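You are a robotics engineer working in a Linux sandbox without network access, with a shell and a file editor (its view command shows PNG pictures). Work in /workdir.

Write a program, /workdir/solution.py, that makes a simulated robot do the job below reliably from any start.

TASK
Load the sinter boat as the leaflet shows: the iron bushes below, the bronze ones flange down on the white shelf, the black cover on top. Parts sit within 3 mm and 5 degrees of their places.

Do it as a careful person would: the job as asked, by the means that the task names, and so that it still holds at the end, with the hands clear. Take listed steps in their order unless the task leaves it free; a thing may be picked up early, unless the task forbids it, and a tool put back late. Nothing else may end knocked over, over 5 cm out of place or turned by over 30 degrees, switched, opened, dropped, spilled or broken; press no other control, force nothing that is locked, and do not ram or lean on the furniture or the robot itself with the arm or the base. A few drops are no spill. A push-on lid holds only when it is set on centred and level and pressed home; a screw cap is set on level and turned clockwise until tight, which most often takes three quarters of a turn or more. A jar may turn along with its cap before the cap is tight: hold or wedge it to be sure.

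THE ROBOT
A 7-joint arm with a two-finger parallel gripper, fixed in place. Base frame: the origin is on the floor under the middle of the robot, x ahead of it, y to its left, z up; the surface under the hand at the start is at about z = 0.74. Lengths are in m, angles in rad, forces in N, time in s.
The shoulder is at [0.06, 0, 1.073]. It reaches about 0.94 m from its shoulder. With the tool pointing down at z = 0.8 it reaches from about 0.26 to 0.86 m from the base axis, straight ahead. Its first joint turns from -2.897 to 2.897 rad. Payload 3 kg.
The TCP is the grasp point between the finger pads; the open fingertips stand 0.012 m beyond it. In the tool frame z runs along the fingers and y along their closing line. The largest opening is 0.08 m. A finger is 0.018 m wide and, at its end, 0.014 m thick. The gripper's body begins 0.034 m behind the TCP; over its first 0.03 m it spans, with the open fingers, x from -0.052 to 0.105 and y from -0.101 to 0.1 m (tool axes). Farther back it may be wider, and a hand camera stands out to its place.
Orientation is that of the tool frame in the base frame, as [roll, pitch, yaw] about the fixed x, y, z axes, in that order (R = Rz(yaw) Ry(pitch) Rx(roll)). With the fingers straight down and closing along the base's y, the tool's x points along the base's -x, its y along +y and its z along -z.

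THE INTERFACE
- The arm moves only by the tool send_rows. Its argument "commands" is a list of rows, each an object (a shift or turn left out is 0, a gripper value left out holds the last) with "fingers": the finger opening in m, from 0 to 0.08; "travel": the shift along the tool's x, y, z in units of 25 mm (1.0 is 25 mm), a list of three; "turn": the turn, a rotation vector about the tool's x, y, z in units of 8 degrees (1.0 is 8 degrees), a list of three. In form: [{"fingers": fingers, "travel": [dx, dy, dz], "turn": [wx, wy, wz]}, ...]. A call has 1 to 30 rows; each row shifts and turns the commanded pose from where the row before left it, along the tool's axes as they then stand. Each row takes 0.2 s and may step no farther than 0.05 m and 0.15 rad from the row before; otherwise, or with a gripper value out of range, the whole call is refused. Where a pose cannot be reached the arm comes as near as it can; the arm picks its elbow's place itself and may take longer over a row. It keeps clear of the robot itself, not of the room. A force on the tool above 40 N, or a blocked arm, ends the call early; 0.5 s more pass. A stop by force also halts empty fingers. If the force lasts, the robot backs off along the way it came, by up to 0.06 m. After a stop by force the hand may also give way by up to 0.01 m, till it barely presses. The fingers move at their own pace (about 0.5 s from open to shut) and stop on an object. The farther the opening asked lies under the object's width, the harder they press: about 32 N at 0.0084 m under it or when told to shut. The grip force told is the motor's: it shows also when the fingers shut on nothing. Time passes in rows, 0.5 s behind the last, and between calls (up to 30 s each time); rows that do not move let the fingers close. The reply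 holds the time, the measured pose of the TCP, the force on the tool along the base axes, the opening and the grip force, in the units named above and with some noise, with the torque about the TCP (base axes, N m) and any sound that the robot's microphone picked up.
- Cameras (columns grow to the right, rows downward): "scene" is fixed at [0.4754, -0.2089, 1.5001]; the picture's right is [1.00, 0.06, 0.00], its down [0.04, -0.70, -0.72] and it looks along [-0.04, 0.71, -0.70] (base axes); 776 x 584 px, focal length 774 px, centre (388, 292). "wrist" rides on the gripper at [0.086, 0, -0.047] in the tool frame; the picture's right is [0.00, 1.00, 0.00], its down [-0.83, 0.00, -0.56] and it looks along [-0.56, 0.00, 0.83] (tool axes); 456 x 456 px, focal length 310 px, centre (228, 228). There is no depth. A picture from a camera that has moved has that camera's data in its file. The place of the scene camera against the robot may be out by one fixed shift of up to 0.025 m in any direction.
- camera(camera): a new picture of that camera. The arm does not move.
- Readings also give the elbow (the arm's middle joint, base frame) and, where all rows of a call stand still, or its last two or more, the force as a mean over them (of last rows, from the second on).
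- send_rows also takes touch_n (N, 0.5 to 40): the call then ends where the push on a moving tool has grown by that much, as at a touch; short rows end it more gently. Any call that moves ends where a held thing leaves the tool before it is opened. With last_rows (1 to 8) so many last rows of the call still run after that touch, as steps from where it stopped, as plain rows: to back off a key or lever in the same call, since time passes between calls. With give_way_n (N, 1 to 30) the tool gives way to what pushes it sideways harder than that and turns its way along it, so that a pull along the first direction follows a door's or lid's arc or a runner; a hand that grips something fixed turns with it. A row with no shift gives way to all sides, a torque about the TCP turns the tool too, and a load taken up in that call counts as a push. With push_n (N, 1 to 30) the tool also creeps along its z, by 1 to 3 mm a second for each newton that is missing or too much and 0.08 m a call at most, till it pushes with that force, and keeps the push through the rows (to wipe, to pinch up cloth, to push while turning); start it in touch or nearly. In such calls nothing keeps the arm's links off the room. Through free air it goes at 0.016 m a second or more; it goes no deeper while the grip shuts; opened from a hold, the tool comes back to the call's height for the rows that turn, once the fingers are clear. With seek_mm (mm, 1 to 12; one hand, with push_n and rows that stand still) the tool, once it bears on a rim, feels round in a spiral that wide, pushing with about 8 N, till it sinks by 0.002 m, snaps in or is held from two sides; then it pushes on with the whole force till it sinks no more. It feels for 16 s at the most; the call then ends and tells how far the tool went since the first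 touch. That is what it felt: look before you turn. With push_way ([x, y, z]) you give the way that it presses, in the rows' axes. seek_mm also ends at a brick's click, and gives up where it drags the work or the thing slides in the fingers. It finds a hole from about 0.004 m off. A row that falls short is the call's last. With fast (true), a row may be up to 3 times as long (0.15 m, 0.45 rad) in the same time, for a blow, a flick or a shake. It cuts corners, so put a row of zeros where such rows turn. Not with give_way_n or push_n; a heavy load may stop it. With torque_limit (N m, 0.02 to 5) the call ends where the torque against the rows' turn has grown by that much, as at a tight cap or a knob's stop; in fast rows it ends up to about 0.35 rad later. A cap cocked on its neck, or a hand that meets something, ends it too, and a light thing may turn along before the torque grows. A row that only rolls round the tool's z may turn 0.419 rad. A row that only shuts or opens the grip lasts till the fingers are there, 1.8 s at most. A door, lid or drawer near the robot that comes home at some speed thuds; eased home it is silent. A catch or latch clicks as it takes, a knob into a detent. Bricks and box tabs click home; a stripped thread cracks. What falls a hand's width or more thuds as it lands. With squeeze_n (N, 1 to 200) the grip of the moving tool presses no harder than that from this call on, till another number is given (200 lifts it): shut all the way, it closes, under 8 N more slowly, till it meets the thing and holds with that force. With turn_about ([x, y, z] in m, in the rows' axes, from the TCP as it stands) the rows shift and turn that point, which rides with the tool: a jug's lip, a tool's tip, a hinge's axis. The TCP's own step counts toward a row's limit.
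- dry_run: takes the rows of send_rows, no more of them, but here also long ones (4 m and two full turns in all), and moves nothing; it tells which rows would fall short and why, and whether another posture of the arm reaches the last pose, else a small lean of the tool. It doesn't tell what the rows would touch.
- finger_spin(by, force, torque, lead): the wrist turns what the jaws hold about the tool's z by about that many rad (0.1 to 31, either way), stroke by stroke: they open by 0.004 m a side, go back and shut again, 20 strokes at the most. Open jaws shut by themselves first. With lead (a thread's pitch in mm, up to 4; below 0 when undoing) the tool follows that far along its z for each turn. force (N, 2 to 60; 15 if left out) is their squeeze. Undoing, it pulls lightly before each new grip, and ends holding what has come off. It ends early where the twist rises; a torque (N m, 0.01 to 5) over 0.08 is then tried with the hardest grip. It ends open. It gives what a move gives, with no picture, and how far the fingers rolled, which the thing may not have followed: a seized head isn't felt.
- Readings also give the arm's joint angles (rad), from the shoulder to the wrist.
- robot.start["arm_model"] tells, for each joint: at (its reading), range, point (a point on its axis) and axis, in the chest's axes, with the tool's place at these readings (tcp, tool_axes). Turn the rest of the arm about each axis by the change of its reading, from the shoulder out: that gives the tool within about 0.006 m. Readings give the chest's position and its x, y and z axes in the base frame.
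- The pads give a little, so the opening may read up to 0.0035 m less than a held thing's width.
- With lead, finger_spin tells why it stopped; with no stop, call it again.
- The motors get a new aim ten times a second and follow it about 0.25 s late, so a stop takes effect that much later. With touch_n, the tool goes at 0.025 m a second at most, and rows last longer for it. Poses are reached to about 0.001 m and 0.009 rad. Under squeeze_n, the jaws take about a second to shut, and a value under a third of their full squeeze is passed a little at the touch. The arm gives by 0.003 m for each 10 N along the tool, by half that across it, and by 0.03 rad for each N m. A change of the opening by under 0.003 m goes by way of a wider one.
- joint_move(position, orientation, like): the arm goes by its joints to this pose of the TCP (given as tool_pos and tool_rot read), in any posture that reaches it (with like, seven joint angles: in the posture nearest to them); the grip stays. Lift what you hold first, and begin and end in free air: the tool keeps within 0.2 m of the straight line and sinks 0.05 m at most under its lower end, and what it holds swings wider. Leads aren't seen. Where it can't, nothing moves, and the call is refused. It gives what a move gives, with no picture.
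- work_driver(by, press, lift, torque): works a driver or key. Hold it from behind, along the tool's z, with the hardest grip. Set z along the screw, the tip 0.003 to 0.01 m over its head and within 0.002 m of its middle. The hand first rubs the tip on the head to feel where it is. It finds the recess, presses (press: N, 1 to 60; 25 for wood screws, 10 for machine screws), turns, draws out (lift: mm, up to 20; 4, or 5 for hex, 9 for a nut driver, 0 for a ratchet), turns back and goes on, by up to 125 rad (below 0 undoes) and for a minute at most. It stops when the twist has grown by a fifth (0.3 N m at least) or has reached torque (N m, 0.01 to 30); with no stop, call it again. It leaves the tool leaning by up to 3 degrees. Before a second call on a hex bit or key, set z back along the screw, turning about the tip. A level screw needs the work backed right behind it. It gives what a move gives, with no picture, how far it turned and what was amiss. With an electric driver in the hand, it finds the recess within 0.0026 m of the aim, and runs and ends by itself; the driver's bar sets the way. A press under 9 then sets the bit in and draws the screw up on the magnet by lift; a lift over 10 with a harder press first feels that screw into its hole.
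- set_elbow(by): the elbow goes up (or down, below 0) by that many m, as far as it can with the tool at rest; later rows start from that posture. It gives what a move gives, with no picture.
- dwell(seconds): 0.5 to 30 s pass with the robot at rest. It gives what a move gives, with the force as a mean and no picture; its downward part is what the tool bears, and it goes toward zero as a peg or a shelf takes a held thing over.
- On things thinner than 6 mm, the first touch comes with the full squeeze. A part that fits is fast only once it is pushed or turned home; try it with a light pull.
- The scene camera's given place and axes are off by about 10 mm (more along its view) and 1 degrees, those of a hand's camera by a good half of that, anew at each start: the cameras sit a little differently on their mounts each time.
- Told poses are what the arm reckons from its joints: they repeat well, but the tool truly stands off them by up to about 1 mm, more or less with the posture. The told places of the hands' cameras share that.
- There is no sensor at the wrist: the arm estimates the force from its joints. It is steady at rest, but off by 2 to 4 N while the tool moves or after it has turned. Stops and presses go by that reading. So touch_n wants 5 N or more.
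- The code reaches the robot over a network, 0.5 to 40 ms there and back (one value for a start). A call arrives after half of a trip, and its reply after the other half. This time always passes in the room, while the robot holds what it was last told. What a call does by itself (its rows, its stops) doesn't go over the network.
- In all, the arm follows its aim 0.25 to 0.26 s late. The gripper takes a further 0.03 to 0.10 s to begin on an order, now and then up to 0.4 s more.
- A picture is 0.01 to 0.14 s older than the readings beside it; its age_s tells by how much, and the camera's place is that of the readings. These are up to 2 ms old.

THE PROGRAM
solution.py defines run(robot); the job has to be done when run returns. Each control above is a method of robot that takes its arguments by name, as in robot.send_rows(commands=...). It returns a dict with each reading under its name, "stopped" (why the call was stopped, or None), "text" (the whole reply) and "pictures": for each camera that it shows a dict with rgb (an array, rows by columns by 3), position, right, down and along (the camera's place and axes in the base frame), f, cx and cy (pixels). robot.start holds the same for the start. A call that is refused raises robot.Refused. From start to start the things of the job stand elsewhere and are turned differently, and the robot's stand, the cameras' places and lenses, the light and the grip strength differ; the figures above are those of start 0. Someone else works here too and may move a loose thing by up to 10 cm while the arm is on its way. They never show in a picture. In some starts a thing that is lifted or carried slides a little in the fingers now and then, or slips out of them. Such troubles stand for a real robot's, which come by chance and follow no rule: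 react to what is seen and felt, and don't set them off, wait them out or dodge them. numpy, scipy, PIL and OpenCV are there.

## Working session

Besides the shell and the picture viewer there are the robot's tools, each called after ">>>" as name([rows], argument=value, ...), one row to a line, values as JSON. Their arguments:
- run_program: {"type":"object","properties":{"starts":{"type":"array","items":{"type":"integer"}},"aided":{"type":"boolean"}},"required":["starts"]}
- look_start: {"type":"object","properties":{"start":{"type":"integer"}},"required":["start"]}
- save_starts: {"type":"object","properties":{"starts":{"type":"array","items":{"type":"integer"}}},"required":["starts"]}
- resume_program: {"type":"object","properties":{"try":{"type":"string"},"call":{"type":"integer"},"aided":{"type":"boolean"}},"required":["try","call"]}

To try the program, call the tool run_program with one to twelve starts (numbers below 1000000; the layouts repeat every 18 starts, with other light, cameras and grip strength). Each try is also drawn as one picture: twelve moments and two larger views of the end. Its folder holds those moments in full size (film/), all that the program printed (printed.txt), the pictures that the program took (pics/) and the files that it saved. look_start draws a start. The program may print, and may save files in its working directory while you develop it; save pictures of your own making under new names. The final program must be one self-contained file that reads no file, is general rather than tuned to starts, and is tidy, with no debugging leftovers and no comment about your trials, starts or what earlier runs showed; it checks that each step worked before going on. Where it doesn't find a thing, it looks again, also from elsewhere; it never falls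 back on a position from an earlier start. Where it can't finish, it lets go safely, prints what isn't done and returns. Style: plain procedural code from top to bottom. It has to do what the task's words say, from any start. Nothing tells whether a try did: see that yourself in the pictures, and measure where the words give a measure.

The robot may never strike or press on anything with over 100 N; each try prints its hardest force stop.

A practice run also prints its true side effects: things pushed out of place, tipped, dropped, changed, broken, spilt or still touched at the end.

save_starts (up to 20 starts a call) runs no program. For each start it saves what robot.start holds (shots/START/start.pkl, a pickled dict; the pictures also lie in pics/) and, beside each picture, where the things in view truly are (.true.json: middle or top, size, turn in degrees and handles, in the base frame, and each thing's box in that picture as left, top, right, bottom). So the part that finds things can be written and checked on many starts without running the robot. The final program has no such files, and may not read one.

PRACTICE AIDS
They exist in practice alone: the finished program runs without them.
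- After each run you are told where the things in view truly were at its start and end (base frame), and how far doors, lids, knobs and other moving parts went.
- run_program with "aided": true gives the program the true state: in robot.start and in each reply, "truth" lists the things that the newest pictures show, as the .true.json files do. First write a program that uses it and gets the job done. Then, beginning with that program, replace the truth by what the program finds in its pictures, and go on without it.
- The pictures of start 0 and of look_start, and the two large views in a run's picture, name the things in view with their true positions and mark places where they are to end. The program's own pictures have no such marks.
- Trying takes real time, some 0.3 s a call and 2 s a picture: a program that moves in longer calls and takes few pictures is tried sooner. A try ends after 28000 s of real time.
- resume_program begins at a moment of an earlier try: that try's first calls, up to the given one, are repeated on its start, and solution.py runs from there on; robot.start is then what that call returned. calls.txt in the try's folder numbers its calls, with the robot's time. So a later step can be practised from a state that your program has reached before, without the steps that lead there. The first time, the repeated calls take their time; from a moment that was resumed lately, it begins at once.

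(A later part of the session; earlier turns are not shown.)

>>> run_program(starts=[6000,6001,6002,6003,6004,6005,6006,6007,6008,6009,6010,6011])

```text
start 6000: the program ran to its end; ended at 512 s after 240 calls; force stops 0; side effects: none; picture: runs/051_start6000/film.png
truly, at the start (base frame, m): long iron bush middle [0.734, 0.072, 0.754], turned -61.0 degrees; flanged bronze bush middle [0.731, -0.01, 0.751], turned 107.0 degrees; long iron bush middle [0.5, 0.034, 0.754], turned -80.0 degrees; flanged bronze bush middle [0.771, -0.081, 0.751], turned -143.0 degrees; long iron bush middle [0.532, 0.382, 0.76], turned -92.0 degrees; flanged bronze bush middle [0.603, 0.232, 0.757], turned 73.0 degrees; ceramic prop middle [0.496, 0.084, 0.77], turned -116.0 degrees; ceramic prop middle [0.677, 0.064, 0.77], turned 146.0 degrees; ceramic prop middle [0.471, -0.075, 0.77], turned -60.0 degrees; ceramic prop middle [0.792, -0.197, 0.77], turned -106.0 degrees; ceramic shelf middle [0.631, -0.307, 0.764], turned -117.0 degrees; graphite cover middle [0.711, -0.347, 0.758], turned -117.0 degrees; sinter boat base middle [0.6, -0.035, 0.76], turned -90.0 degrees; bush carrier tray middle [0.571, 0.286, 0.743], turned 17.0 degrees
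truly, at the end (base frame, m): long iron bush middle [0.601, -0.08, 0.774], turned -112.0 degrees; flanged bronze bush middle [0.602, 0.011, 0.823], turned 63.0 degrees; long iron bush middle [0.601, 0.012, 0.774], turned -130.0 degrees; flanged bronze bush middle [0.601, -0.082, 0.823], turned -62.0 degrees; long iron bush middle [0.601, -0.035, 0.774], turned -132.0 degrees; flanged bronze bush middle [0.602, -0.036, 0.823], turned 50.0 degrees; ceramic prop middle [0.601, -0.123, 0.79], turned -127.0 degrees; ceramic prop middle [0.602, -0.123, 0.842], turned 50.0 degrees; ceramic prop middle [0.601, 0.053, 0.79], turned -50.0 degrees; ceramic prop middle [0.601, 0.053, 0.842], turned -16.0 degrees; ceramic shelf middle [0.602, -0.036, 0.814], turned -90.0 degrees; graphite cover middle [0.602, -0.035, 0.86], turned -90.0 degrees; sinter boat base middle [0.601, -0.035, 0.76], turned -90.0 degrees; bush carrier tray middle [0.571, 0.286, 0.743], turned 17.0 degrees
Done: all twelve parts were seen at their places.

start 6001: the program ran to its end; ended at 802 s after 318 calls; force stops 0; side effects: none; picture: runs/051_start6001/film.png
truly, at the start (base frame, m): long iron bush middle [0.75, 0.032, 0.752], turned 84.0 degrees; flanged bronze bush middle [0.765, 0.3, 0.751], turned -82.0 degrees; long iron bush middle [0.451, 0.098, 0.754], turned -179.0 degrees; flanged bronze bush middle [0.831, 0.1, 0.751], turned -174.0 degrees; long iron bush middle [0.742, -0.02, 0.754], turned -120.0 degrees; flanged bronze bush middle [0.612, 0.267, 0.757], turned 81.0 degrees; ceramic prop middle [0.712, -0.083, 0.77], turned -130.0 degrees; ceramic prop middle [0.419, -0.253, 0.77], turned -14.0 degrees; ceramic prop middle [0.679, -0.587, 0.77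], turned -131.0 degrees; ceramic prop middle [0.727, -0.196, 0.77], turned 126.0 degrees; ceramic shelf middle [0.543, -0.436, 0.76], turned 156.0 degrees; graphite cover middle [0.714, -0.411, 0.758], turned -105.0 degrees; bush carrier tray middle [0.645, 0.148, 0.743], turned -4.0 degrees; sinter boat base middle [0.6, -0.135, 0.76], turned -90.0 degrees
truly, at the end (base frame, m): long iron bush middle [0.601, -0.182, 0.774], turned 15.0 degrees; flanged bronze bush middle [0.765, 0.3, 0.751], turned -82.0 degrees; long iron bush middle [0.601, -0.136, 0.774], turned 166.0 degrees; flanged bronze bush middle [0.831, 0.1, 0.751], turned -174.0 degrees; long iron bush middle [0.601, -0.09, 0.774], turned -74.0 degrees; flanged bronze bush middle [0.612, 0.267, 0.757], turned 81.0 degrees; ceramic prop middle [0.601, -0.047, 0.79], turned -123.0 degrees; ceramic prop middle [0.419, -0.253, 0.77], turned -14.0 degrees; ceramic prop middle [0.679, -0.587, 0.77], turned -131.0 degrees; ceramic prop middle [0.601, -0.223, 0.79], turned 143.0 degrees; ceramic shelf middle [0.519, -0.49, 0.767], turned 145.0 degrees; graphite cover middle [0.714, -0.411, 0.758], turned -105.0 degrees; bush carrier tray middle [0.645, 0.148, 0.743], turned -4.0 degrees; sinter boat base middle [0.6, -0.135, 0.76], turned -90.0 degrees
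Trouble: a move stopped: stopped in row 8: the held thing left the tool; the commanded pose is now the measured one
Giving up: no shelf was found
Not done: shelf, bronze, bronze, bronze, prop, prop, cover

start 6002: the program ran to its end; ended at 638 s after 295 calls; force stops 0; side effects: none; picture: runs/051_start6002/film.png
truly, at the start (base frame, m): long iron bush middle [0.597, 0.102, 0.754], turned -31.0 degrees; flanged bronze bush middle [0.467, 0.043, 0.751], turned -78.0 degrees; long iron bush middle [0.618, 0.34, 0.76], turned 91.0 degrees; flanged bronze bush middle [0.795, 0.116, 0.751], turned -33.0 degrees; long iron bush middle [0.79, -0.034, 0.754], turned -40.0 degrees; flanged bronze bush middle [0.713, 0.273, 0.755], turned 64.0 degrees; ceramic prop middle [0.744, 0.102, 0.77], turned -13.0 degrees; ceramic prop middle [0.791, -0.468, 0.77], turned 101.0 degrees; ceramic prop middle [0.652, -0.411, 0.77], turned 44.0 degrees; ceramic prop middle [0.436, -0.359, 0.77], turned 9.0 degrees; ceramic shelf middle [0.721, -0.33, 0.764], turned -92.0 degrees; graphite cover middle [0.811, -0.332, 0.758], turned -92.0 degrees; bush carrier tray middle [0.618, 0.25, 0.743], turned -6.0 degrees; sinter boat base middle [0.65, -0.035, 0.76], turned -90.0 degrees
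truly, at the end (base frame, m): long iron bush middle [0.65, -0.081, 0.774], turned 76.0 degrees; flanged bronze bush middle [0.65, -0.035, 0.823], turned -83.0 degrees; long iron bush middle [0.65, -0.034, 0.774], turned 60.0 degrees; flanged bronze bush middle [0.65, 0.01, 0.823], turned 18.0 degrees; long iron bush middle [0.651, 0.011, 0.774], turned -6.0 degrees; flanged bronze bush middle [0.65, -0.082, 0.823], turned -19.0 degrees; ceramic prop middle [0.65, -0.123, 0.79], turned -6.0 degrees; ceramic prop middle [0.65, -0.123, 0.842], turned 57.0 degrees; ceramic prop middle [0.651, 0.053, 0.842], turned 79.0 degrees; ceramic prop middle [0.65, 0.053, 0.79], turned 53.0 degrees; ceramic shelf middle [0.65, -0.036, 0.814], turned -90.0 degrees; graphite cover middle [0.65, -0.035, 0.86], turned -91.0 degrees; bush carrier tray middle [0.617, 0.249, 0.743], turned -6.0 degrees; sinter boat base middle [0.65, -0.035, 0.76], turned -90.0 degrees
Trouble: the iron is not where it was
Trouble: a move stopped: stopped in row 18: the held thing left the tool; the commanded pose is now the measured one
Trouble: a move stopped: stopped in row 8: the held thing left the tool; the commanded pose is now the measured one
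Done: all twelve parts were seen at their places.

start 6003: the program ran to its end; ended at 571 s after 260 calls; force stops 0; side effects: none; picture: runs/051_start6003/film.png
truly, at the start (base frame, m): long iron bush middle [0.586, 0.22, 0.754], turned -176.0 degrees; flanged bronze bush middle [0.796, -0.01, 0.751], turned 21.0 degrees; long iron bush middle [0.763, 0.108, 0.754], turned 106.0 degrees; flanged bronze bush middle [0.513, 0.298, 0.751], turned -96.0 degrees; long iron bush middle [0.725, 0.198, 0.76], turned 39.0 degrees; flanged bronze bush middle [0.856, 0.275, 0.751], turned -98.0 degrees; ceramic prop middle [0.798, -0.064, 0.77], turned 143.0 degrees; ceramic prop middle [0.528, 0.041, 0.77], turned -96.0 degrees; ceramic prop middle [0.49, -0.183, 0.77], turned -71.0 degrees; ceramic prop middle [0.703, -0.163, 0.77], turned -94.0 degrees; ceramic shelf middle [0.531, -0.399, 0.75], turned 161.0 degrees; graphite cover middle [0.791, -0.254, 0.758], turned -86.0 degrees; bush carrier tray middle [0.685, 0.295, 0.743], turned 0.0 degrees
truly, at the end (base frame, m): long iron bush middle [0.651, 0.016, 0.774], turned 162.0 degrees; flanged bronze bush middle [0.652, 0.061, 0.823], turned -40.0 degrees; long iron bush middle [0.651, 0.061, 0.774], turned 157.0 degrees; flanged bronze bush middle [0.652, -0.031, 0.823], turned -177.0 degrees; ceramic prop middle [0.651, -0.073, 0.842], turned -152.0 degrees; ceramic prop middle [0.651, 0.103, 0.79], turned -101.0 degrees; ceramic prop middle [0.651, -0.073, 0.79], turned -48.0 degrees; ceramic prop middle [0.651, 0.103, 0.842], turned -79.0 degrees; ceramic shelf middle [0.652, 0.015, 0.814], turned -90.0 degrees; graphite cover middle [0.652, 0.015, 0.86], turned -90.0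 degrees; bush carrier tray middle [0.685, 0.295, 0.743], turned 0.0 degrees
Trouble: the hand touched something on its way down
Done: all twelve parts were seen at their places.

start 6004: the program ran to its end; ended at 844 s after 348 calls; force stops 0; side effects: none; picture: runs/051_start6004/film.png
truly, at the start (base frame, m): long iron bush middle [0.75, -0.107, 0.754], turned 69.0 degrees; flanged bronze bush middle [0.441, 0.136, 0.751], turned 26.0 degrees; long iron bush middle [0.781, 0.316, 0.754], turned 51.0 degrees; flanged bronze bush middle [0.719, -0.019, 0.751], turned 6.0 degrees; long iron bush middle [0.756, 0.094, 0.754], turned -169.0 degrees; flanged bronze bush middle [0.449, 0.199, 0.751], turned 74.0 degrees; ceramic prop middle [0.698, -0.101, 0.77], turned -60.0 degrees; ceramic prop middle [0.382, -0.021, 0.77], turned -127.0 degrees; ceramic prop middle [0.429, -0.234, 0.77], turned 48.0 degrees; ceramic prop middle [0.476, -0.287, 0.77], turned 33.0 degrees; ceramic shelf middle [0.553, -0.326, 0.75], turned -93.0 degrees; graphite cover middle [0.712, -0.305, 0.758], turned -81.0 degrees; bush carrier tray middle [0.635, 0.245, 0.743], turned 0.0 degrees; sinter boat base middle [0.6, -0.035, 0.76], turned -90.0 degrees
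truly, at the end (base frame, m): long iron bush middle [0.599, -0.034, 0.774], turned 137.0 degrees; flanged bronze bush middle [0.599, -0.036, 0.823], turned 7.0 degrees; long iron bush middle [0.6, -0.08, 0.774], turned 27.0 degrees; flanged bronze bush middle [0.599, -0.082, 0.823], turned -52.0 degrees; long iron bush middle [0.6, 0.012, 0.774], turned -87.0 degrees; flanged bronze bush middle [0.599, 0.01, 0.823], turned 46.0 degrees; ceramic prop middle [0.6, -0.123, 0.842], turned 169.0 degrees; ceramic prop middle [0.599, 0.053, 0.79], turned -123.0 degrees; ceramic prop middle [0.6, -0.123, 0.79], turned 65.0 degrees; ceramic prop middle [0.599, 0.053, 0.842], turned 68.0 degrees; ceramic shelf middle [0.599, -0.035, 0.814], turned -90.0 degrees; graphite cover middle [0.6, -0.035, 0.86], turned -90.0 degrees; bush carrier tray middle [0.635, 0.245, 0.743], turned 0.0 degrees; sinter boat base middle [0.6, -0.035, 0.76], turned -90.0 degrees
Trouble: a move stopped: stopped in row 15: the held thing left the tool; the commanded pose is now the measured one
Done: all twelve parts were seen at their places.

start 6005: the program ran to its end; ended at 852 s after 343 calls; force stops 0; side effects: none; picture: runs/051_start6005/film.png
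truly, at the start (base frame, m): long iron bush middle [0.746, 0.055, 0.754], turned -164.0 degrees; flanged bronze bush middle [0.746, -0.205, 0.751], turned 7.0 degrees; long iron bush middle [0.643, 0.044, 0.76], turned -54.0 degrees; flanged bronze bush middle [0.819, 0.148, 0.751], turned 146.0 degrees; long iron bush middle [0.663, -0.054, 0.76], turned -130.0 degrees; flanged bronze bush middle [0.507, -0.128, 0.751], turned -87.0 degrees; ceramic prop middle [0.725, -0.379, 0.77], turned 21.0 degrees; ceramic prop middle [0.444, -0.233, 0.77], turned -176.0 degrees; ceramic prop middle [0.697, -0.321, 0.77], turned 106.0 degrees; ceramic prop middle [0.449, -0.377, 0.77], turned -165.0 degrees; ceramic shelf middle [0.523, -0.63, 0.758], turned 144.0 degrees; graphite cover middle [0.612, -0.508, 0.758], turned -66.0 degrees; sinter boat base middle [0.6, -0.235, 0.76], turned -90.0 degrees; bush carrier tray middle [0.635, 0.045, 0.743], turned 0.0 degrees
truly, at the end (base frame, m): long iron bush middle [0.601, -0.235, 0.774], turned -143.0 degrees; flanged bronze bush middle [0.746, -0.205, 0.751], turned 7.0 degrees; long iron bush middle [0.601, -0.189, 0.774], turned -58.0 degrees; flanged bronze bush middle [0.819, 0.148, 0.751], turned 146.0 degrees; long iron bush middle [0.601, -0.281, 0.774], turned -125.0 degrees; flanged bronze bush middle [0.507, -0.128, 0.751], turned -87.0 degrees; ceramic prop middle [0.725, -0.379, 0.77], turned 21.0 degrees; ceramic prop middle [0.601, -0.148, 0.79], turned -145.0 degrees; ceramic prop middle [0.697, -0.321, 0.77], turned 106.0 degrees; ceramic prop middle [0.601, -0.323, 0.79], turned -121.0 degrees; ceramic shelf middle [0.524, -0.63, 0.767], turned 145.0 degrees; graphite cover middle [0.61, -0.513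, 0.758], turned -62.0 degrees; sinter boat base middle [0.6, -0.235, 0.76], turned -90.0 degrees; bush carrier tray middle [0.635, 0.045, 0.743], turned 0.0 degrees
Trouble: a move stopped: stopped in row 23: the held thing left the tool; the commanded pose is now the measured one
Trouble: a move stopped: stopped in row 9: the held thing left the tool; the commanded pose is now the measured one
Trouble: the fingers did not shut on the shelf
Giving up: no shelf was found
Not done: shelf, bronze, bronze, bronze, prop, prop, cover

start 6006: the program ran to its end; ended at 487 s after 235 calls; force stops 0; side effects: none; picture: runs/051_start6006/film.png
truly, at the start (base frame, m): long iron bush middle [0.787, 0.091, 0.754], turned -10.0 degrees; flanged bronze bush middle [0.752, -0.095, 0.751], turned -93.0 degrees; long iron bush middle [0.837, 0.002, 0.754], turned 40.0 degrees; flanged bronze bush middle [0.725, 0.356, 0.757], turned 160.0 degrees; long iron bush middle [0.835, 0.213, 0.754], turned -134.0 degrees; flanged bronze bush middle [0.46, 0.259, 0.751], turned -144.0 degrees; ceramic prop middle [0.534, -0.082, 0.77], turned -107.0 degrees; ceramic prop middle [0.833, -0.221, 0.77], turned -17.0 degrees; ceramic prop middle [0.503, -0.288, 0.77], turned 108.0 degrees; ceramic prop middle [0.583, -0.363, 0.77], turned -172.0 degrees; ceramic shelf middle [0.674, -0.295, 0.764], turned -90.0 degrees; graphite cover middle [0.764, -0.296, 0.758], turned -90.0 degrees; plate rest middle [0.719, -0.295, 0.747], turned -90.0 degrees; sinter boat base middle [0.65, -0.035, 0.76], turned -90.0 degrees
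truly, at the end (base frame, m): flanged bronze bush middle [0.65, 0.011, 0.823], turned -163.0 degrees; long iron bush middle [0.65, -0.079, 0.774], turned 132.0 degrees; flanged bronze bush middle [0.65, -0.081, 0.823], turned 132.0 degrees; long iron bush middle [0.651, 0.012, 0.774], turned 136.0 degrees; ceramic prop middle [0.65, 0.054, 0.79], turned -97.0 degrees; ceramic prop middle [0.65, -0.121, 0.842], turned 59.0 degrees; ceramic prop middle [0.65, 0.053, 0.842], turned 141.0 degrees; ceramic prop middle [0.65, -0.122, 0.79], turned -151.0 degrees; ceramic shelf middle [0.65, -0.035, 0.814], turned -90.0 degrees; graphite cover middle [0.65, -0.034, 0.86], turned -90.0 degrees; plate rest middle [0.718, -0.295, 0.747], turned -90.0 degrees; sinter boat base middle [0.65, -0.034, 0.76], turned -90.0 degrees
Done: all twelve parts were seen at their places.

start 6007: the program ran to its end; ended at 672 s after 287 calls; force stops 0; side effects: none; picture: runs/051_start6007/film.png
truly, at the start (base frame, m): long iron bush middle [0.82, -0.042, 0.754], turned -137.0 degrees; flanged bronze bush middle [0.675, 0.335, 0.757], turned 86.0 degrees; long iron bush middle [0.473, 0.117, 0.754], turned -158.0 degrees; flanged bronze bush middle [0.85, 0.406, 0.751], turned 46.0 degrees; long iron bush middle [0.8, 0.077, 0.754], turned -131.0 degrees; flanged bronze bush middle [0.503, 0.176, 0.751], turned -106.0 degrees; ceramic prop middle [0.528, 0.017, 0.77], turned 112.0 degrees; ceramic prop middle [0.55, -0.197, 0.77], turned -5.0 degrees; ceramic prop middle [0.605, -0.212, 0.77], turned -62.0 degrees; ceramic prop middle [0.478, 0.011, 0.77], turned 142.0 degrees; ceramic shelf middle [0.561, -0.38, 0.75], turned 123.0 degrees;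 graphite cover middle [0.797, -0.216, 0.758], turned -90.0 degrees; sinter boat base middle [0.65, 0.015, 0.76], turned -90.0 degrees; plate rest middle [0.752, -0.216, 0.747], turned -90.0 degrees
truly, at the end (base frame, m): long iron bush middle [0.649, -0.031, 0.774], turned -135.0 degrees; flanged bronze bush middle [0.65, 0.06, 0.823], turned 57.0 degrees; long iron bush middle [0.65, 0.061, 0.774], turned -173.0 degrees; flanged bronze bush middle [0.649, -0.032, 0.823], turned -71.0 degrees; long iron bush middle [0.65, 0.016, 0.774], turned -62.0 degrees; flanged bronze bush middle [0.649, 0.014, 0.823], turned -128.0 degrees; ceramic prop middle [0.65, 0.103, 0.79], turned 155.0 degrees; ceramic prop middle [0.65, -0.073, 0.79], turned 47.0 degrees; ceramic prop middle [0.65, 0.103, 0.842], turned -41.0 degrees; ceramic prop middle [0.65, -0.072, 0.842], turned 141.0 degrees; ceramic shelf middle [0.65, 0.015, 0.814], turned 90.0 degrees; graphite cover middle [0.65, 0.016, 0.86], turned -90.0 degrees; sinter boat base middle [0.65, 0.015, 0.76], turned -90.0 degrees; plate rest middle [0.753, -0.216, 0.747], turned -90.0 degrees
Trouble: a move stopped: stopped in row 8: the held thing left the tool; the commanded pose is now the measured one
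Done: all twelve parts were seen at their places.

start 6008: the program ran to its end; ended at 536 s after 248 calls; force stops 0; side effects: none; picture: runs/051_start6008/film.png
truly, at the start (base frame, m): long iron bush middle [0.461, 0.433, 0.754], turned 171.0 degrees; flanged bronze bush middle [0.463, 0.127, 0.751], turned -1.0 degrees; long iron bush middle [0.804, 0.396, 0.76], turned 113.0 degrees; flanged bronze bush middle [0.781, -0.015, 0.751], turned -24.0 degrees; long iron bush middle [0.716, 0.36, 0.76], turned -74.0 degrees; flanged bronze bush middle [0.833, 0.249, 0.751], turned 151.0 degrees; ceramic prop middle [0.495, -0.331, 0.77], turned 71.0 degrees; ceramic prop middle [0.532, 0.095, 0.77], turned 151.0 degrees; ceramic prop middle [0.806, -0.119, 0.77], turned 125.0 degrees; ceramic prop middle [0.537, -0.062, 0.77], turned 102.0 degrees; ceramic shelf middle [0.614, -0.268, 0.764], turned -70.0 degrees; graphite cover middle [0.698, -0.237, 0.758], turned -70.0 degrees
truly, at the end (base frame, m): long iron bush middle [0.65, 0.064, 0.774], turned 124.0 degrees; flanged bronze bush middle [0.649, 0.064, 0.823], turned -18.0 degrees; long iron bush middle [0.649, 0.018, 0.774], turned 11.0 degrees; flanged bronze bush middle [0.649, 0.11, 0.823], turned 22.0 degrees; long iron bush middle [0.649, 0.11, 0.774], turned -103.0 degrees; flanged bronze bush middle [0.649, 0.019, 0.823], turned -137.0 degrees; ceramic prop middle [0.65, 0.153, 0.842], turned 107.0 degrees; ceramic prop middle [0.649, -0.024, 0.79], turned 140.0 degrees; ceramic prop middle [0.649, -0.023, 0.842], turned 179.0 degrees; ceramic prop middle [0.649, 0.153, 0.79], turned 110.0 degrees; ceramic shelf middle [0.649, 0.064, 0.814], turned -90.0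 degrees; graphite cover middle [0.649, 0.066, 0.86], turned -90.0 degrees
Done: all twelve parts were seen at their places.

start 6009: the program ran to its end; ended at 728 s after 305 calls; force stops 0; side effects: none; picture: runs/051_start6009/film.png
truly, at the start (base frame, m): long iron bush middle [0.373, 0.15, 0.754], turned -5.0 degrees; flanged bronze bush middle [0.572, 0.233, 0.757], turned 147.0 degrees; long iron bush middle [0.566, 0.412, 0.754], turned 139.0 degrees; flanged bronze bush middle [0.8, 0.249, 0.751], turned 9.0 degrees; long iron bush middle [0.691, 0.221, 0.76], turned 109.0 degrees; flanged bronze bush middle [0.719, -0.032, 0.751], turned 31.0 degrees; ceramic prop middle [0.481, -0.393, 0.77], turned -90.0 degrees; ceramic prop middle [0.656, -0.218, 0.77], turned 169.0 degrees; ceramic prop middle [0.52, -0.415, 0.77], turned -177.0 degrees; ceramic prop middle [0.907, -0.288, 0.77], turned 50.0 degrees; ceramic shelf middle [0.49, -0.007, 0.75], turned -92.0 degrees; graphite cover middle [0.728, -0.318, 0.758], turned -89.0 degrees; sinter boat base middle [0.6, -0.035, 0.76], turned -90.0 degrees; plate rest middle [0.683, -0.319, 0.747], turned -89.0 degrees
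truly, at the end (base frame, m): long iron bush middle [0.601, -0.08, 0.774], turned -31.0 degrees; flanged bronze bush middle [0.601, -0.035, 0.823], turned 123.0 degrees; long iron bush middle [0.601, 0.012, 0.774], turned 101.0 degrees; flanged bronze bush middle [0.601, -0.081, 0.823], turned -7.0 degrees; long iron bush middle [0.601, -0.035, 0.774], turned 90.0 degrees; flanged bronze bush middle [0.6, 0.011, 0.823], turned -26.0 degrees; ceramic prop middle [0.601, -0.123, 0.79], turned -1.0 degrees; ceramic prop middle [0.601, 0.054, 0.79], turned -171.0 degrees; ceramic prop middle [0.601, 0.054, 0.842], turned -135.0 degrees; ceramic prop middle [0.601, -0.123, 0.842], turned -37.0 degrees; ceramic shelf middle [0.601, -0.035, 0.814], turned -90.0 degrees; graphite cover middle [0.601, -0.035, 0.86], turned -90.0 degrees; sinter boat base middle [0.6, -0.035, 0.76], turned -90.0 degrees; plate rest middle [0.685, -0.319, 0.747], turned -89.0 degrees
Trouble: a move stopped: stopped in row 8: the held thing left the tool; the commanded pose is now the measured one
Trouble: a move stopped: stopped in row 7: the held thing left the tool; the commanded pose is now the measured one
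Done: all twelve parts were seen at their places.

start 6010: the program ran to its end; ended at 553 s after 256 calls; force stops 1, the hardest at 40 N; side effects: none; picture: runs/051_start6010/film.png
truly, at the start (base frame, m): long iron bush middle [0.601, 0.356, 0.754], turned 67.0 degrees; flanged bronze bush middle [0.789, 0.006, 0.751], turned 113.0 degrees; long iron bush middle [0.569, -0.133, 0.754], turned 165.0 degrees; flanged bronze bush middle [0.764, 0.201, 0.757], turned -147.0 degrees; long iron bush middle [0.665, 0.098, 0.76], turned -16.0 degrees; flanged bronze bush middle [0.644, 0.199, 0.757], turned 45.0 degrees; ceramic prop middle [0.537, -0.185, 0.77], turned 44.0 degrees; ceramic prop middle [0.457, -0.159, 0.77], turned 76.0 degrees; ceramic prop middle [0.459, -0.389, 0.77], turned 161.0 degrees; ceramic prop middle [0.729, -0.5, 0.77], turned 180.0 degrees; ceramic shelf middle [0.725, -0.345, 0.764], turned -84.0 degrees; graphite cover middle [0.814, -0.336, 0.758], turned -84.0 degrees; sinter boat base middle [0.65, -0.085, 0.76], turned -90.0 degrees; bush carrier tray middle [0.685, 0.195, 0.743], turned 0.0 degrees
truly, at the end (base frame, m): long iron bush middle [0.65, -0.039, 0.774], turned 33.0 degrees; flanged bronze bush middle [0.649, -0.132, 0.823], turned 68.0 degrees; long iron bush middle [0.649, -0.131, 0.774], turned -150.0 degrees; flanged bronze bush middle [0.65, -0.04, 0.823], turned -164.0 degrees; long iron bush middle [0.649, -0.085, 0.774], turned -25.0 degrees; flanged bronze bush middle [0.65, -0.086, 0.823], turned 26.0 degrees; ceramic prop middle [0.65, 0.003, 0.79], turned 95.0 degrees; ceramic prop middle [0.649, -0.173, 0.79], turned 98.0 degrees; ceramic prop middle [0.65,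 0.003, 0.842], turned -155.0 degrees; ceramic prop middle [0.649, -0.173, 0.842], turned -53.0 degrees; ceramic shelf middle [0.65, -0.086, 0.814], turned -90.0 degrees; graphite cover middle [0.649, -0.085, 0.86], turned -90.0 degrees; sinter boat base middle [0.65, -0.085, 0.76], turned -90.0 degrees; bush carrier tray middle [0.685, 0.195, 0.743], turned 0.0 degrees
Done: all twelve parts were seen at their places.

start 6011: the program ran to its end; ended at 583 s after 279 calls; force stops 0; side effects: none; picture: runs/051_start6011/film.png
truly, at the start (base frame, m): long iron bush middle [0.849, -0.071, 0.754], turned -159.0 degrees; flanged bronze bush middle [0.616, 0.116, 0.751], turned -145.0 degrees; long iron bush middle [0.85, 0.061, 0.754], turned 173.0 degrees; flanged bronze bush middle [0.864, 0.124, 0.757], turned -150.0 degrees; long iron bush middle [0.636, 0.35, 0.754], turned 156.0 degrees; flanged bronze bush middle [0.697, 0.219, 0.755], turned -119.0 degrees; ceramic prop middle [0.524, -0.463, 0.77], turned -94.0 degrees; ceramic prop middle [0.568, -0.081, 0.77], turned -93.0 degrees; ceramic prop middle [0.636, -0.243, 0.77], turned -48.0 degrees; ceramic prop middle [0.829, -0.133, 0.77], turned -4.0 degrees; ceramic shelf middle [0.692, -0.44, 0.764], turned -70.0 degrees; graphite cover middle [0.771, -0.384, 0.758], turned -70.0 degrees
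truly, at the end (base frame, m): long iron bush middle [0.7, -0.131, 0.774], turned -109.0 degrees; flanged bronze bush middle [0.7, -0.086, 0.823], turned -158.0 degrees; long iron bush middle [0.701, -0.038, 0.774], turned 123.0 degrees; flanged bronze bush middle [0.701, -0.132, 0.823], turned -69.0 degrees; long iron bush middle [0.7, -0.085, 0.774], turned 125.0 degrees; flanged bronze bush middle [0.7, -0.04, 0.823], turned -125.0 degrees; ceramic prop middle [0.701, 0.003, 0.842], turned -49.0 degrees; ceramic prop middle [0.701, 0.003, 0.79], turned -83.0 degrees; ceramic prop middle [0.701, -0.173, 0.79], turned -25.0 degrees; ceramic prop middle [0.7, -0.173, 0.842], turned 36.0 degrees; ceramic shelf middle [0.7, -0.086, 0.814], turned -90.0 degrees; graphite cover middle [0.701, -0.085, 0.86], turned -90.0 degrees
Trouble: the iron is not where it was
Trouble: the iron is not where it was
Trouble: a move stopped: stopped in row 9: the held thing left the tool; the commanded pose is now the measured one
Done: all twelve parts were seen at their places.
```

View /workdir/runs/051_start6001/film.png

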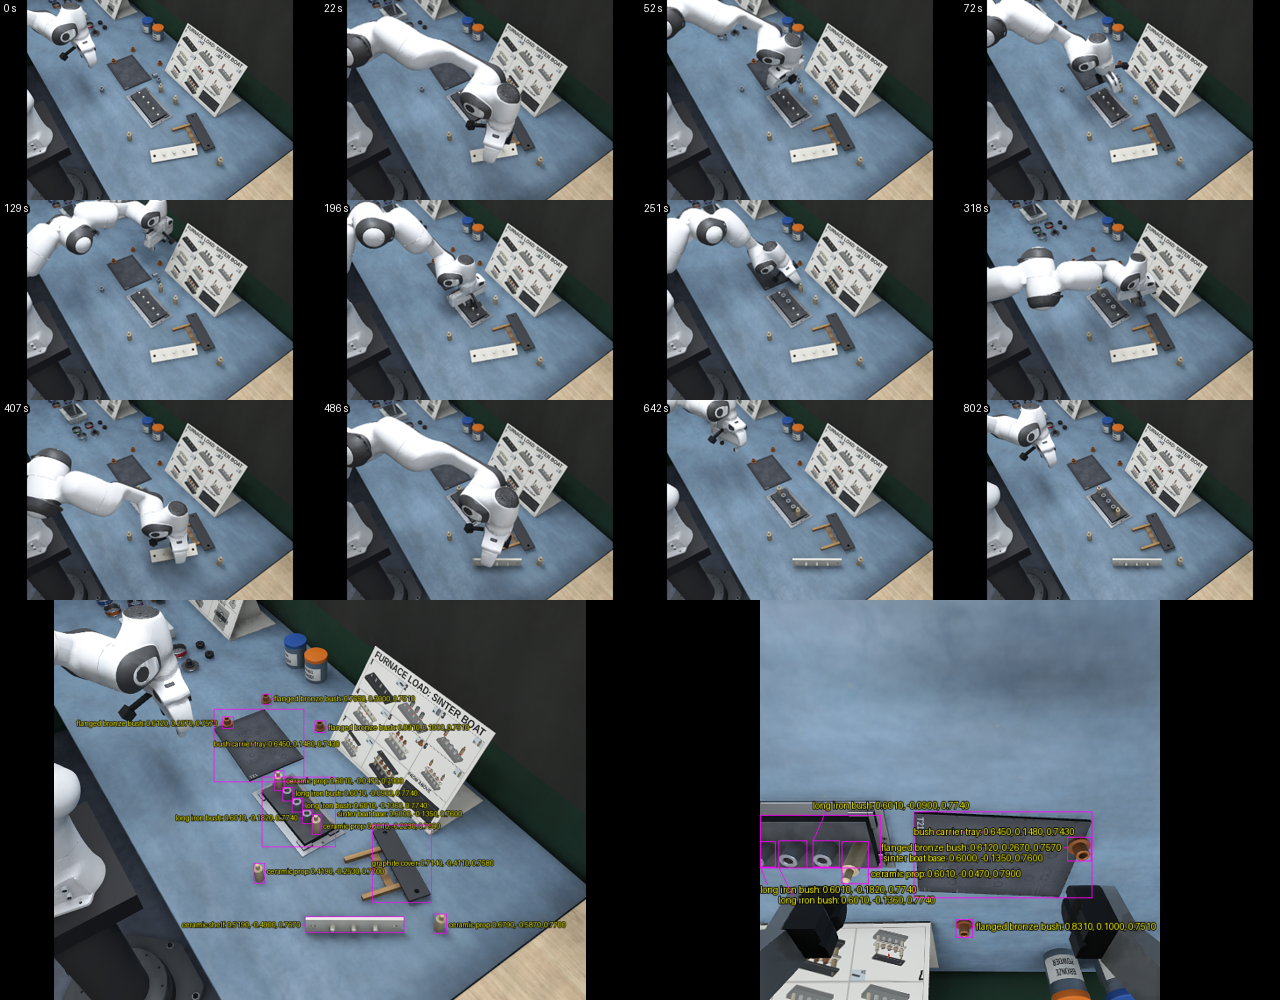

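View /workdir/runs/051_start6005/film.png

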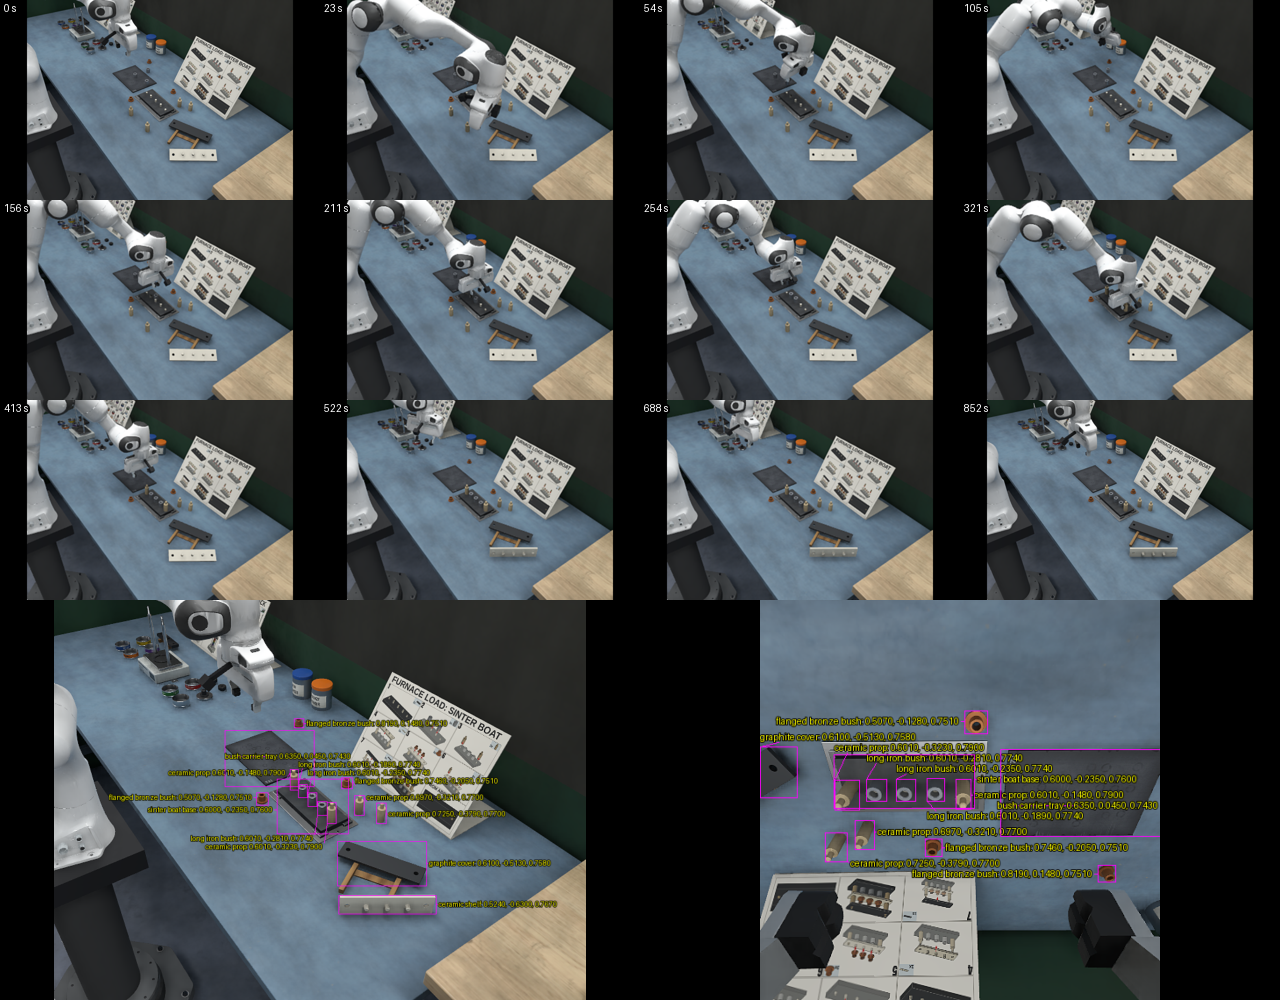

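```bash
cd /workdir && ls runs/051_start6001 runs/051_start6001/film; ls runs/051_start6001/pics | wc -l; ls runs/051_start6001/pics | tail -8; cat t55.py; cat devwrap.py; cat dev.py; cat mkresume.py
```

```text
runs/051_start6001:
calls.txt
film
film.png
pics
printed.txt
solution.py

runs/051_start6001/film:
00_0s.png
01_22s.png
02_52s.png
03_72s.png
04_129s.png
05_196s.png
06_251s.png
07_318s.png
08_407s.png
09_486s.png
10_642s.png
11_802s.png
270
351_wrist.json
351_wrist.png
354_wrist.json
354_wrist.png
356_wrist.json
356_wrist.png
358_wrist.json
358_wrist.png
from dev import *
L,N=rawlog(sys.argv[1]); a,b=int(sys.argv[2]),int(sys.argv[3])
for i,(n,k,r) in enumerate(L):
    if a<=i<=b and n!='camera': print(i,n,len(k.get('commands',[])) or '',{x:y for x,y in k.items() if x in('touch_n','push_n')} or '',r['tool_pos'],np.round(r['tool_rot'],2),r['grip_width'],np.round(r['joint angles'],2),(r['stopped'] or '')[:40])


# ---- development wrapper
import pickle as _pk, traceback as _tb, time as _tm
NOTES=[]
class _Rec:
    def __init__(s,r):
        s.r=r; s.start=r.start; s.Refused=r.Refused; s.log=[('start',{},r.start)]; s.clock=0
    def __getattr__(s,n):
        f=getattr(s.r,n)
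        def g(**k):
            r=f(**k); s.log.append((n,k,r)); s.clock=r.get('clock',s.clock)
            if n!='camera' and (VERBOSE>1 and len(k)>1 or VERBOSE>2 or VERBOSE and r.get('stopped') and 'touch_n' not in k or VERBOSE and 'seek_mm' in k): print('   #%d'%(len(s.log)-1),n,len(k.get('commands',[])),{a:b for a,b in k.items() if a!='commands'},r.get('clock'),r.get('tool_pos'),r.get('contact_force'),r.get('grip_width'),r.get('stopped'))
            return r
        return g
VERBOSE=globals().get('VERBOSE',1)
def _spy(name,after):
    f=globals()[name]
    def g(*a,**k):
        r=f(*a,**k); after(r,*a); return r
    globals()[name]=g
def _note(tag):
    import copy
    NOTES.append((len(REC.log)-1,tag,copy.deepcopy((world,mount,table if tag=='found' else None,arm['held']))))
def _took(r,part,plan):
    p=to_polar(plan['tool']); g=plan['grip']
    print('#%d t%d %s (%.3f %.3f %.3f) lean %d s%.2f | cost %.1f spin %.1f tilt %d open %d/%.1f%s'%(len(REC.log)-1,REC.clock,part['kind'],*part['pos'],np.degrees(lean(part)),part['score'],plan['cost'],p[3],np.degrees(np.arctan2(g['rot'][0,2],-g['rot'][2,2])),plan['opening']*1000,arm['opening']*1000,'' if plan['direct'] else ' DETOUR')); _note('took')
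def _found(r):
    print('#%d t%d found'%(len(REC.log)-1,REC.clock),' '.join('%s%.2f'%(b['kind'][:2],b.get('score',0)) for b in world['fixed'][2:]+world['loose']),'mount',(1000*mount['shift']).round(1)); _note('found')
_spy('take',_took); _spy('find_the_work',_found)
import builtins as _bi
def print(*a,**k):
    if a and isinstance(a[0],str) and a[0].startswith('Trouble'):
        a=('TROUBLE %d'%(len(REC.log)-1),)+a[1:]; _note('trouble')
    _bi.print(*a,**k)
_cg=check_grip
def check_grip():
    h=arm['held']; v=_cg(); d=1000*(middle(arm['held'])-middle(h))
    if norm(d)>0.3: print('   grip',d,'%.1f'%np.degrees(norm(turn_between(h['rot'],arm['held']['rot']))))
    return v
_lo=lower_over_peg
def lower_over_peg(place,peg):
    n=len(REC.log)
    try: _lo(place,peg)
    finally: print('   seat',1000*(arm['tool']['pos']-tool_for(arm['held'],place)['pos']),'calls',len(REC.log)-n)
_sa=sits_at
_bs=bushes_sit; _quiet=[0]
def bushes_sit(place):
    _quiet[0]=1
    try: r=_bs(place)
    finally: _quiet[0]=0
    if not r: print('   DOUBT #%d'%(len(REC.log)-1))
    return r
def sits_at(body,place):
    r=_sa(body,place)
    if (not _quiet[0] or not r or body['score']<0.5) and norm(body['pos']-place['pos'])<0.012: print('   seen',1000*(body['pos']-place['pos']),'%.1f'%np.degrees(lean(body)),'%.2f'%body['score'])
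    return r
_cf=confirmed
def confirmed(part):
    r=_cf(part); print('   closer #%d'%(len(REC.log)-1),part['kind'],middle(part).round(3).tolist(),'%.2f>%.2f'%(part['score'],r['score'] if r else 0)); return r
_spy('untwist',lambda r:print('   untwisted #%d'%(len(REC.log)-1),arm['joints']))
_spy('search',lambda r,*a:(_note('searched'),print('   missing',[k for k in COUNT if missing(k)])))

_run=run
def run(robot):
    global REC
    np.set_printoptions(precision=3,suppress=True,linewidth=170)
    REC=_Rec(robot); t=_tm.time()
    try: _run(REC)
    finally:
        print('clock %.0f real %.0f cpu %.0f calls %d'%(REC.clock,_tm.time()-t,_tm.process_time(),len(REC.log)))
        L=[]
        for n,k,r in REC.log:
            r=dict(r); r['pictures']={c:dict(p,rgb=cv2.imencode('.png',p['rgb'])[1]) for c,p in r.get('pictures',{}).items()}
            L.append((n,k,r))
        _pk.dump((L,NOTES),open('log.pkl','wb'))
_run2=run
def run(robot):
    # long output goes to a file, the tool shows only the last line
    import contextlib,io
    buf=io.StringIO()
    try:
        with contextlib.redirect_stdout(buf): _run2(robot)
    finally:
        open('out.txt','w').write(buf.getvalue())
        print('\n'.join(l[:150] for l in buf.getvalue().splitlines() if l.startswith(('TROUBLE','clock','Not done','Done','Giving','The hand')))[-700:])
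import pickle,glob,json,sys,time
for f in sorted(glob.glob('/workdir/src/[a-z]_*.py')): exec(compile(open(f).read(),f,'exec'))
np.set_printoptions(precision=4,suppress=True,linewidth=170)
def toolof(r): return {'pos':np.array(r['tool_pos']),'rot':Rotation.from_euler('xyz',r['tool_rot']).as_matrix()}
def draw(view,bodies,scale=3,crop=None,others=()):
    im=cv2.resize(view['rgb'].astype(np.uint8),None,fx=scale,fy=scale,interpolation=cv2.INTER_CUBIC)
    for b in bodies:
        p,px,n,_=outline(view,b,others)
        for q in px: cv2.circle(im,tuple(int(v*16) for v in (q+0.5)*scale-0.5),14,(255,0,255),-1,cv2.LINE_AA,4)
    if crop is not None:
        c=(project(view,crop[0])*scale).astype(int);s=crop[1]
        im=cv2.copyMakeBorder(im,s,s,s,s,cv2.BORDER_CONSTANT); c=np.clip(c,0,np.array(im.shape[1::-1])-2*s); im=im[c[1]:c[1]+2*s,c[0]:c[0]+2*s]
    return im
def sheet(ims,cols,name='v/a.png'):
    h=max(i.shape[0] for i in ims);w=max(i.shape[1] for i in ims)
    M=np.zeros((h*((len(ims)+cols-1)//cols),w*cols,3),np.uint8)
    for k,i in enumerate(ims): M[k//cols*h:k//cols*h+i.shape[0],k%cols*w:k%cols*w+i.shape[1]]=i
    cv2.imwrite(name,M[...,::-1])
def cost(b,views,others=()):
    c=0;n=0
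    for v in views:
        p,px,nn,_=outline(v,b,others)
        if len(p)<8: continue
        o,s=edge_offsets(v,px,nn,2); w=s; c+=(w*np.exp(-0.5*(o/0.5)**2)).sum(); n+=len(p)
    return c/max(n,1)
def scan(name,vals,fn,consts):
    src=open('/workdir/src/b_shapes.py').read()
    out=[]
    for v in vals:
        s=src
        for a,b in consts.items(): s=s.replace(a,b)
        assert name[0] in s,name
        exec(s.replace(name[0],name[1]%v),globals()); out.append(fn())
    exec(src,globals()); print(name[0],'|',' '.join('%.4f:%.3f'%(v,o) for v,o in zip(vals,out)))
NAMES={'long iron bush':'iron','flanged bronze bush':'bronze','ceramic prop':'prop','ceramic shelf':'shelf','graphite cover':'cover','sinter boat base':'boat','leaflet':'leaflet','bush carrier tray':'tray','plate rest':'rest'}
def load(d):
    L,notes=pickle.load(open(d+'/log.pkl','rb'))
    for n,k,r in L:
        for p in r['pictures'].values(): p['rgb']=cv2.imdecode(p['rgb'],1)
    class R: start=L[0][2]
    connect(R); V=[]; truth=[]
    for i,(n,k,r) in enumerate(L):
        if 'tool_pos' in r: read(r)
        T=r.get('truth',[]); T=T['things'] if isinstance(T,dict) else T
        for t in T:
            if not any(t['name']==u['name'] and norm(np.array(t['centre'])-u['centre'])<0.004 for u in truth): truth.append(t)
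        if n=='camera' and 'wrist' in r['pictures']:
            class Q:
                def camera(s,camera): return r
            arm['robot']=Q(); v=snap(); v['call']=i; V.append(v)
    return L,V,truth,notes
def rawlog(d):
    L,notes=pickle.load(open(d+'/log.pkl','rb'))
    for n,k,r in L:
        for p in r['pictures'].values(): p['rgb']=cv2.imdecode(p['rgb'],1)
    return L,notes
def truth_of(r):
    T=r.get('truth',[]); return T['things'] if isinstance(T,dict) else T
def view_at(L,i):
    """view of camera call i"""
    class R: start=L[0][2]
    if 'robot' not in arm: connect(R)
    for n,k,r in L[:i+1]:
        if 'tool_pos' in r: read(r)
    class Q:
        def camera(s,camera): return L[i][2]
    arm['robot']=Q(); v=snap(); v['call']=i; return v
def restore(notes,i):
    """the world as last noted at or before call i"""
    for c,tag,(w,m,t,h) in notes:
        if c<=i:
            world.update(w); mount.update(m); arm['held']=h
            if t: table.update(t)
def cams(L,a=0,b=9999): return [i for i,(n,k,r) in enumerate(L) if n=='camera' and a<=i<=b]
def calls(L,a=0,b=9999):
    for i,(n,k,r) in enumerate(L):
        if a<=i<=b: print(i,n,len(k.get('commands',[])) or '',{x:y for x,y in k.items() if x not in('commands','camera')} or '',*([r['clock'],r['tool_pos'],r['contact_force'],r['grip_width'],r['stopped'] or ''] if 'tool_pos' in r else []))
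# usage: mkresume.py rundir call probe.py   -> solution.py that restores the state noted at that call and runs probe()
import sys,pickle,base64,zlib,glob
d,c,f=sys.argv[1],int(sys.argv[2]),sys.argv[3]
L,N=pickle.load(open(d+'/log.pkl','rb'))
st={}
for cc,tag,(w,m,t,h) in N:
    if cc<=c:
        st.update(world=w,mount=m,held=h)
        if t: st['table']=t
s0=dict(L[0][2]); s0.pop('truth',None); p=dict(s0['pictures']['wrist']); import numpy as np; p['rgb']=np.zeros((8,8,3),np.uint8); s0['pictures']={'wrist':p}
st['start']=s0; st['last']={k:v for k,v in [r for n,k,r in L[:c+1] if 'tool_pos' in r][-1].items() if k not in('pictures','truth')}
blob=base64.b64encode(zlib.compress(pickle.dumps(st))).decode()
src=''.join(open(x).read() for x in sorted(glob.glob('src/[a-z]_*.py')))
src+='''
def run(robot):
    import pickle,base64,zlib
    st=pickle.loads(zlib.decompress(base64.b64decode(%r)))
    class R: start=st['start']
    connect(R); arm['robot']=robot; read(st['last']); arm['aim']=arm['tool']
    world.update(st['world']); mount.update(st['mount']); table.update(st['table']); arm['held']=st['held']
    REC.log[0]=('start',{},dict(st['start'],truth=[])); _note('found')
    probe(robot)
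'''%blob
open('solution.py','w').write(src+open(f).read()+open('devwrap.py').read())
```

```bash
cd /workdir && head -5 runs/051_start6005/calls.txt; grep -n "" runs/051_start6005/calls.txt | sed -n '150,200p' | cut -c1-220; ls runs/051_start6005/pics | tr '\n' ' ' | cut -c1-3000 | sed 's/[0-9]*_wrist.json//g'
```

```text
1 6.5 s send_rows
2 6.6 s camera
3 9.1 s send_rows
4 9.1 s camera
5 11.7 s send_rows
150:150 384.9 s send_rows
151:151 386.6 s send_rows
152:152 389.0 s send_rows
153:153 390.1 s send_rows
154:154 391.3 s send_rows
155:155 395.2 s send_rows
156:156 395.3 s camera
157:157 398.1 s send_rows
158:158 398.1 s camera
159:159 402.3 s send_rows
160:160 402.3 s camera
161:161 409.4 s send_rows
162:162 409.4 s camera
163:163 412.7 s send_rows
164:164 412.7 s camera
165:165 415.5 s send_rows
166:166 415.6 s camera
167:167 430.9 s send_rows
168:168 430.9 s camera
169:169 436.0 s send_rows
170:170 436.0 s camera
171:171 451.0 s send_rows
172:172 451.0 s camera
173:173 462.6 s send_rows
174:174 467.5 s send_rows
175:175 469.0 s send_rows
176:176 470.6 s send_rows
177:177 471.7 s send_rows
178:178 475.5 s send_rows
179:179 475.5 s camera
180:180 480.1 s send_rows
181:181 480.1 s camera
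182:182 483.3 s send_rows
183:183 483.4 s camera
184:184 495.2 s send_rows
185:185 495.3 s camera
186:186 498.3 s send_rows
187:187 498.3 s camera
188:188 502.7 s send_rows
189:189 502.8 s camera
190:190 522.2 s send_rows
191:191 524.1 s send_rows
192:192 524.1 s camera
193:193 526.7 s send_rows
194:194 526.7 s camera
195:195 529.3 s send_rows
196:196 529.3 s camera
197:197 531.9 s send_rows
198:198 532.0 s camera
199:199 534.5 s send_rows
200:200 534.6 s camera
000_scene.json 000_scene.png  000_wrist.png  003_wrist.png  005_wrist.png  008_wrist.png  010_wrist.png  013_wrist.png  015_wrist.png  018_wrist.png  020_wrist.png  023_wrist.png  025_wrist.png  028_wrist.png  030_wrist.png  033_wrist.png  036_wrist.png  038_wrist.png  041_wrist.png  044_wrist.png  046_wrist.png  049_wrist.png  052_wrist.png  056_wrist.png  060_wrist.png  062_wrist.png  072_wrist.png  074_wrist.png  077_wrist.png  080_wrist.png  082_wrist.png  088_wrist.png  095_wrist.png  097_wrist.png  099_wrist.png  105_wrist.png  112_wrist.png  114_wrist.png  116_wrist.png  122_wrist.png  129_wrist.png  132_wrist.png  134_wrist.png  140_wrist.png  146_wrist.png  148_wrist.png  151_wrist.png  156_wrist.png  163_wrist.png  165_wrist.png  167_wrist.png  169_wrist.png  172_wrist.png  174_wrist.png  177_wrist.png  186_wrist.png  188_wrist.png  190_wrist.png  192_wrist.png  195_wrist.png  197_wrist.png  199_wrist.png  202_wrist.png  204_wrist.png  212_wrist.png  214_wrist.png  216_wrist.png  219_wrist.png  221_wrist.png  223_wrist.png  227_wrist.png  229_wrist.png  231_wrist.png  233_wrist.png  235_wrist.png  237_wrist.png  239_wrist.png  241_wrist.png  243_wrist.png  245_wrist.png  248_wrist.png  250_wrist.png  252_wrist.png  254_wrist.png  256_wrist.png  258_wrist.png  260_wrist.png  262_wrist.png  266_wrist.png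  268_wrist.png  270_wrist.png  273_wrist.png  275_wrist.png  277_wrist.png  279_wrist.png  281_wrist.png  283_wrist.png  285_wrist.png  288_wrist.png  290_wrist.png  292_wrist.png  294_wrist.png  296_wrist.png  298_wrist.png 300_wrist.jso
```

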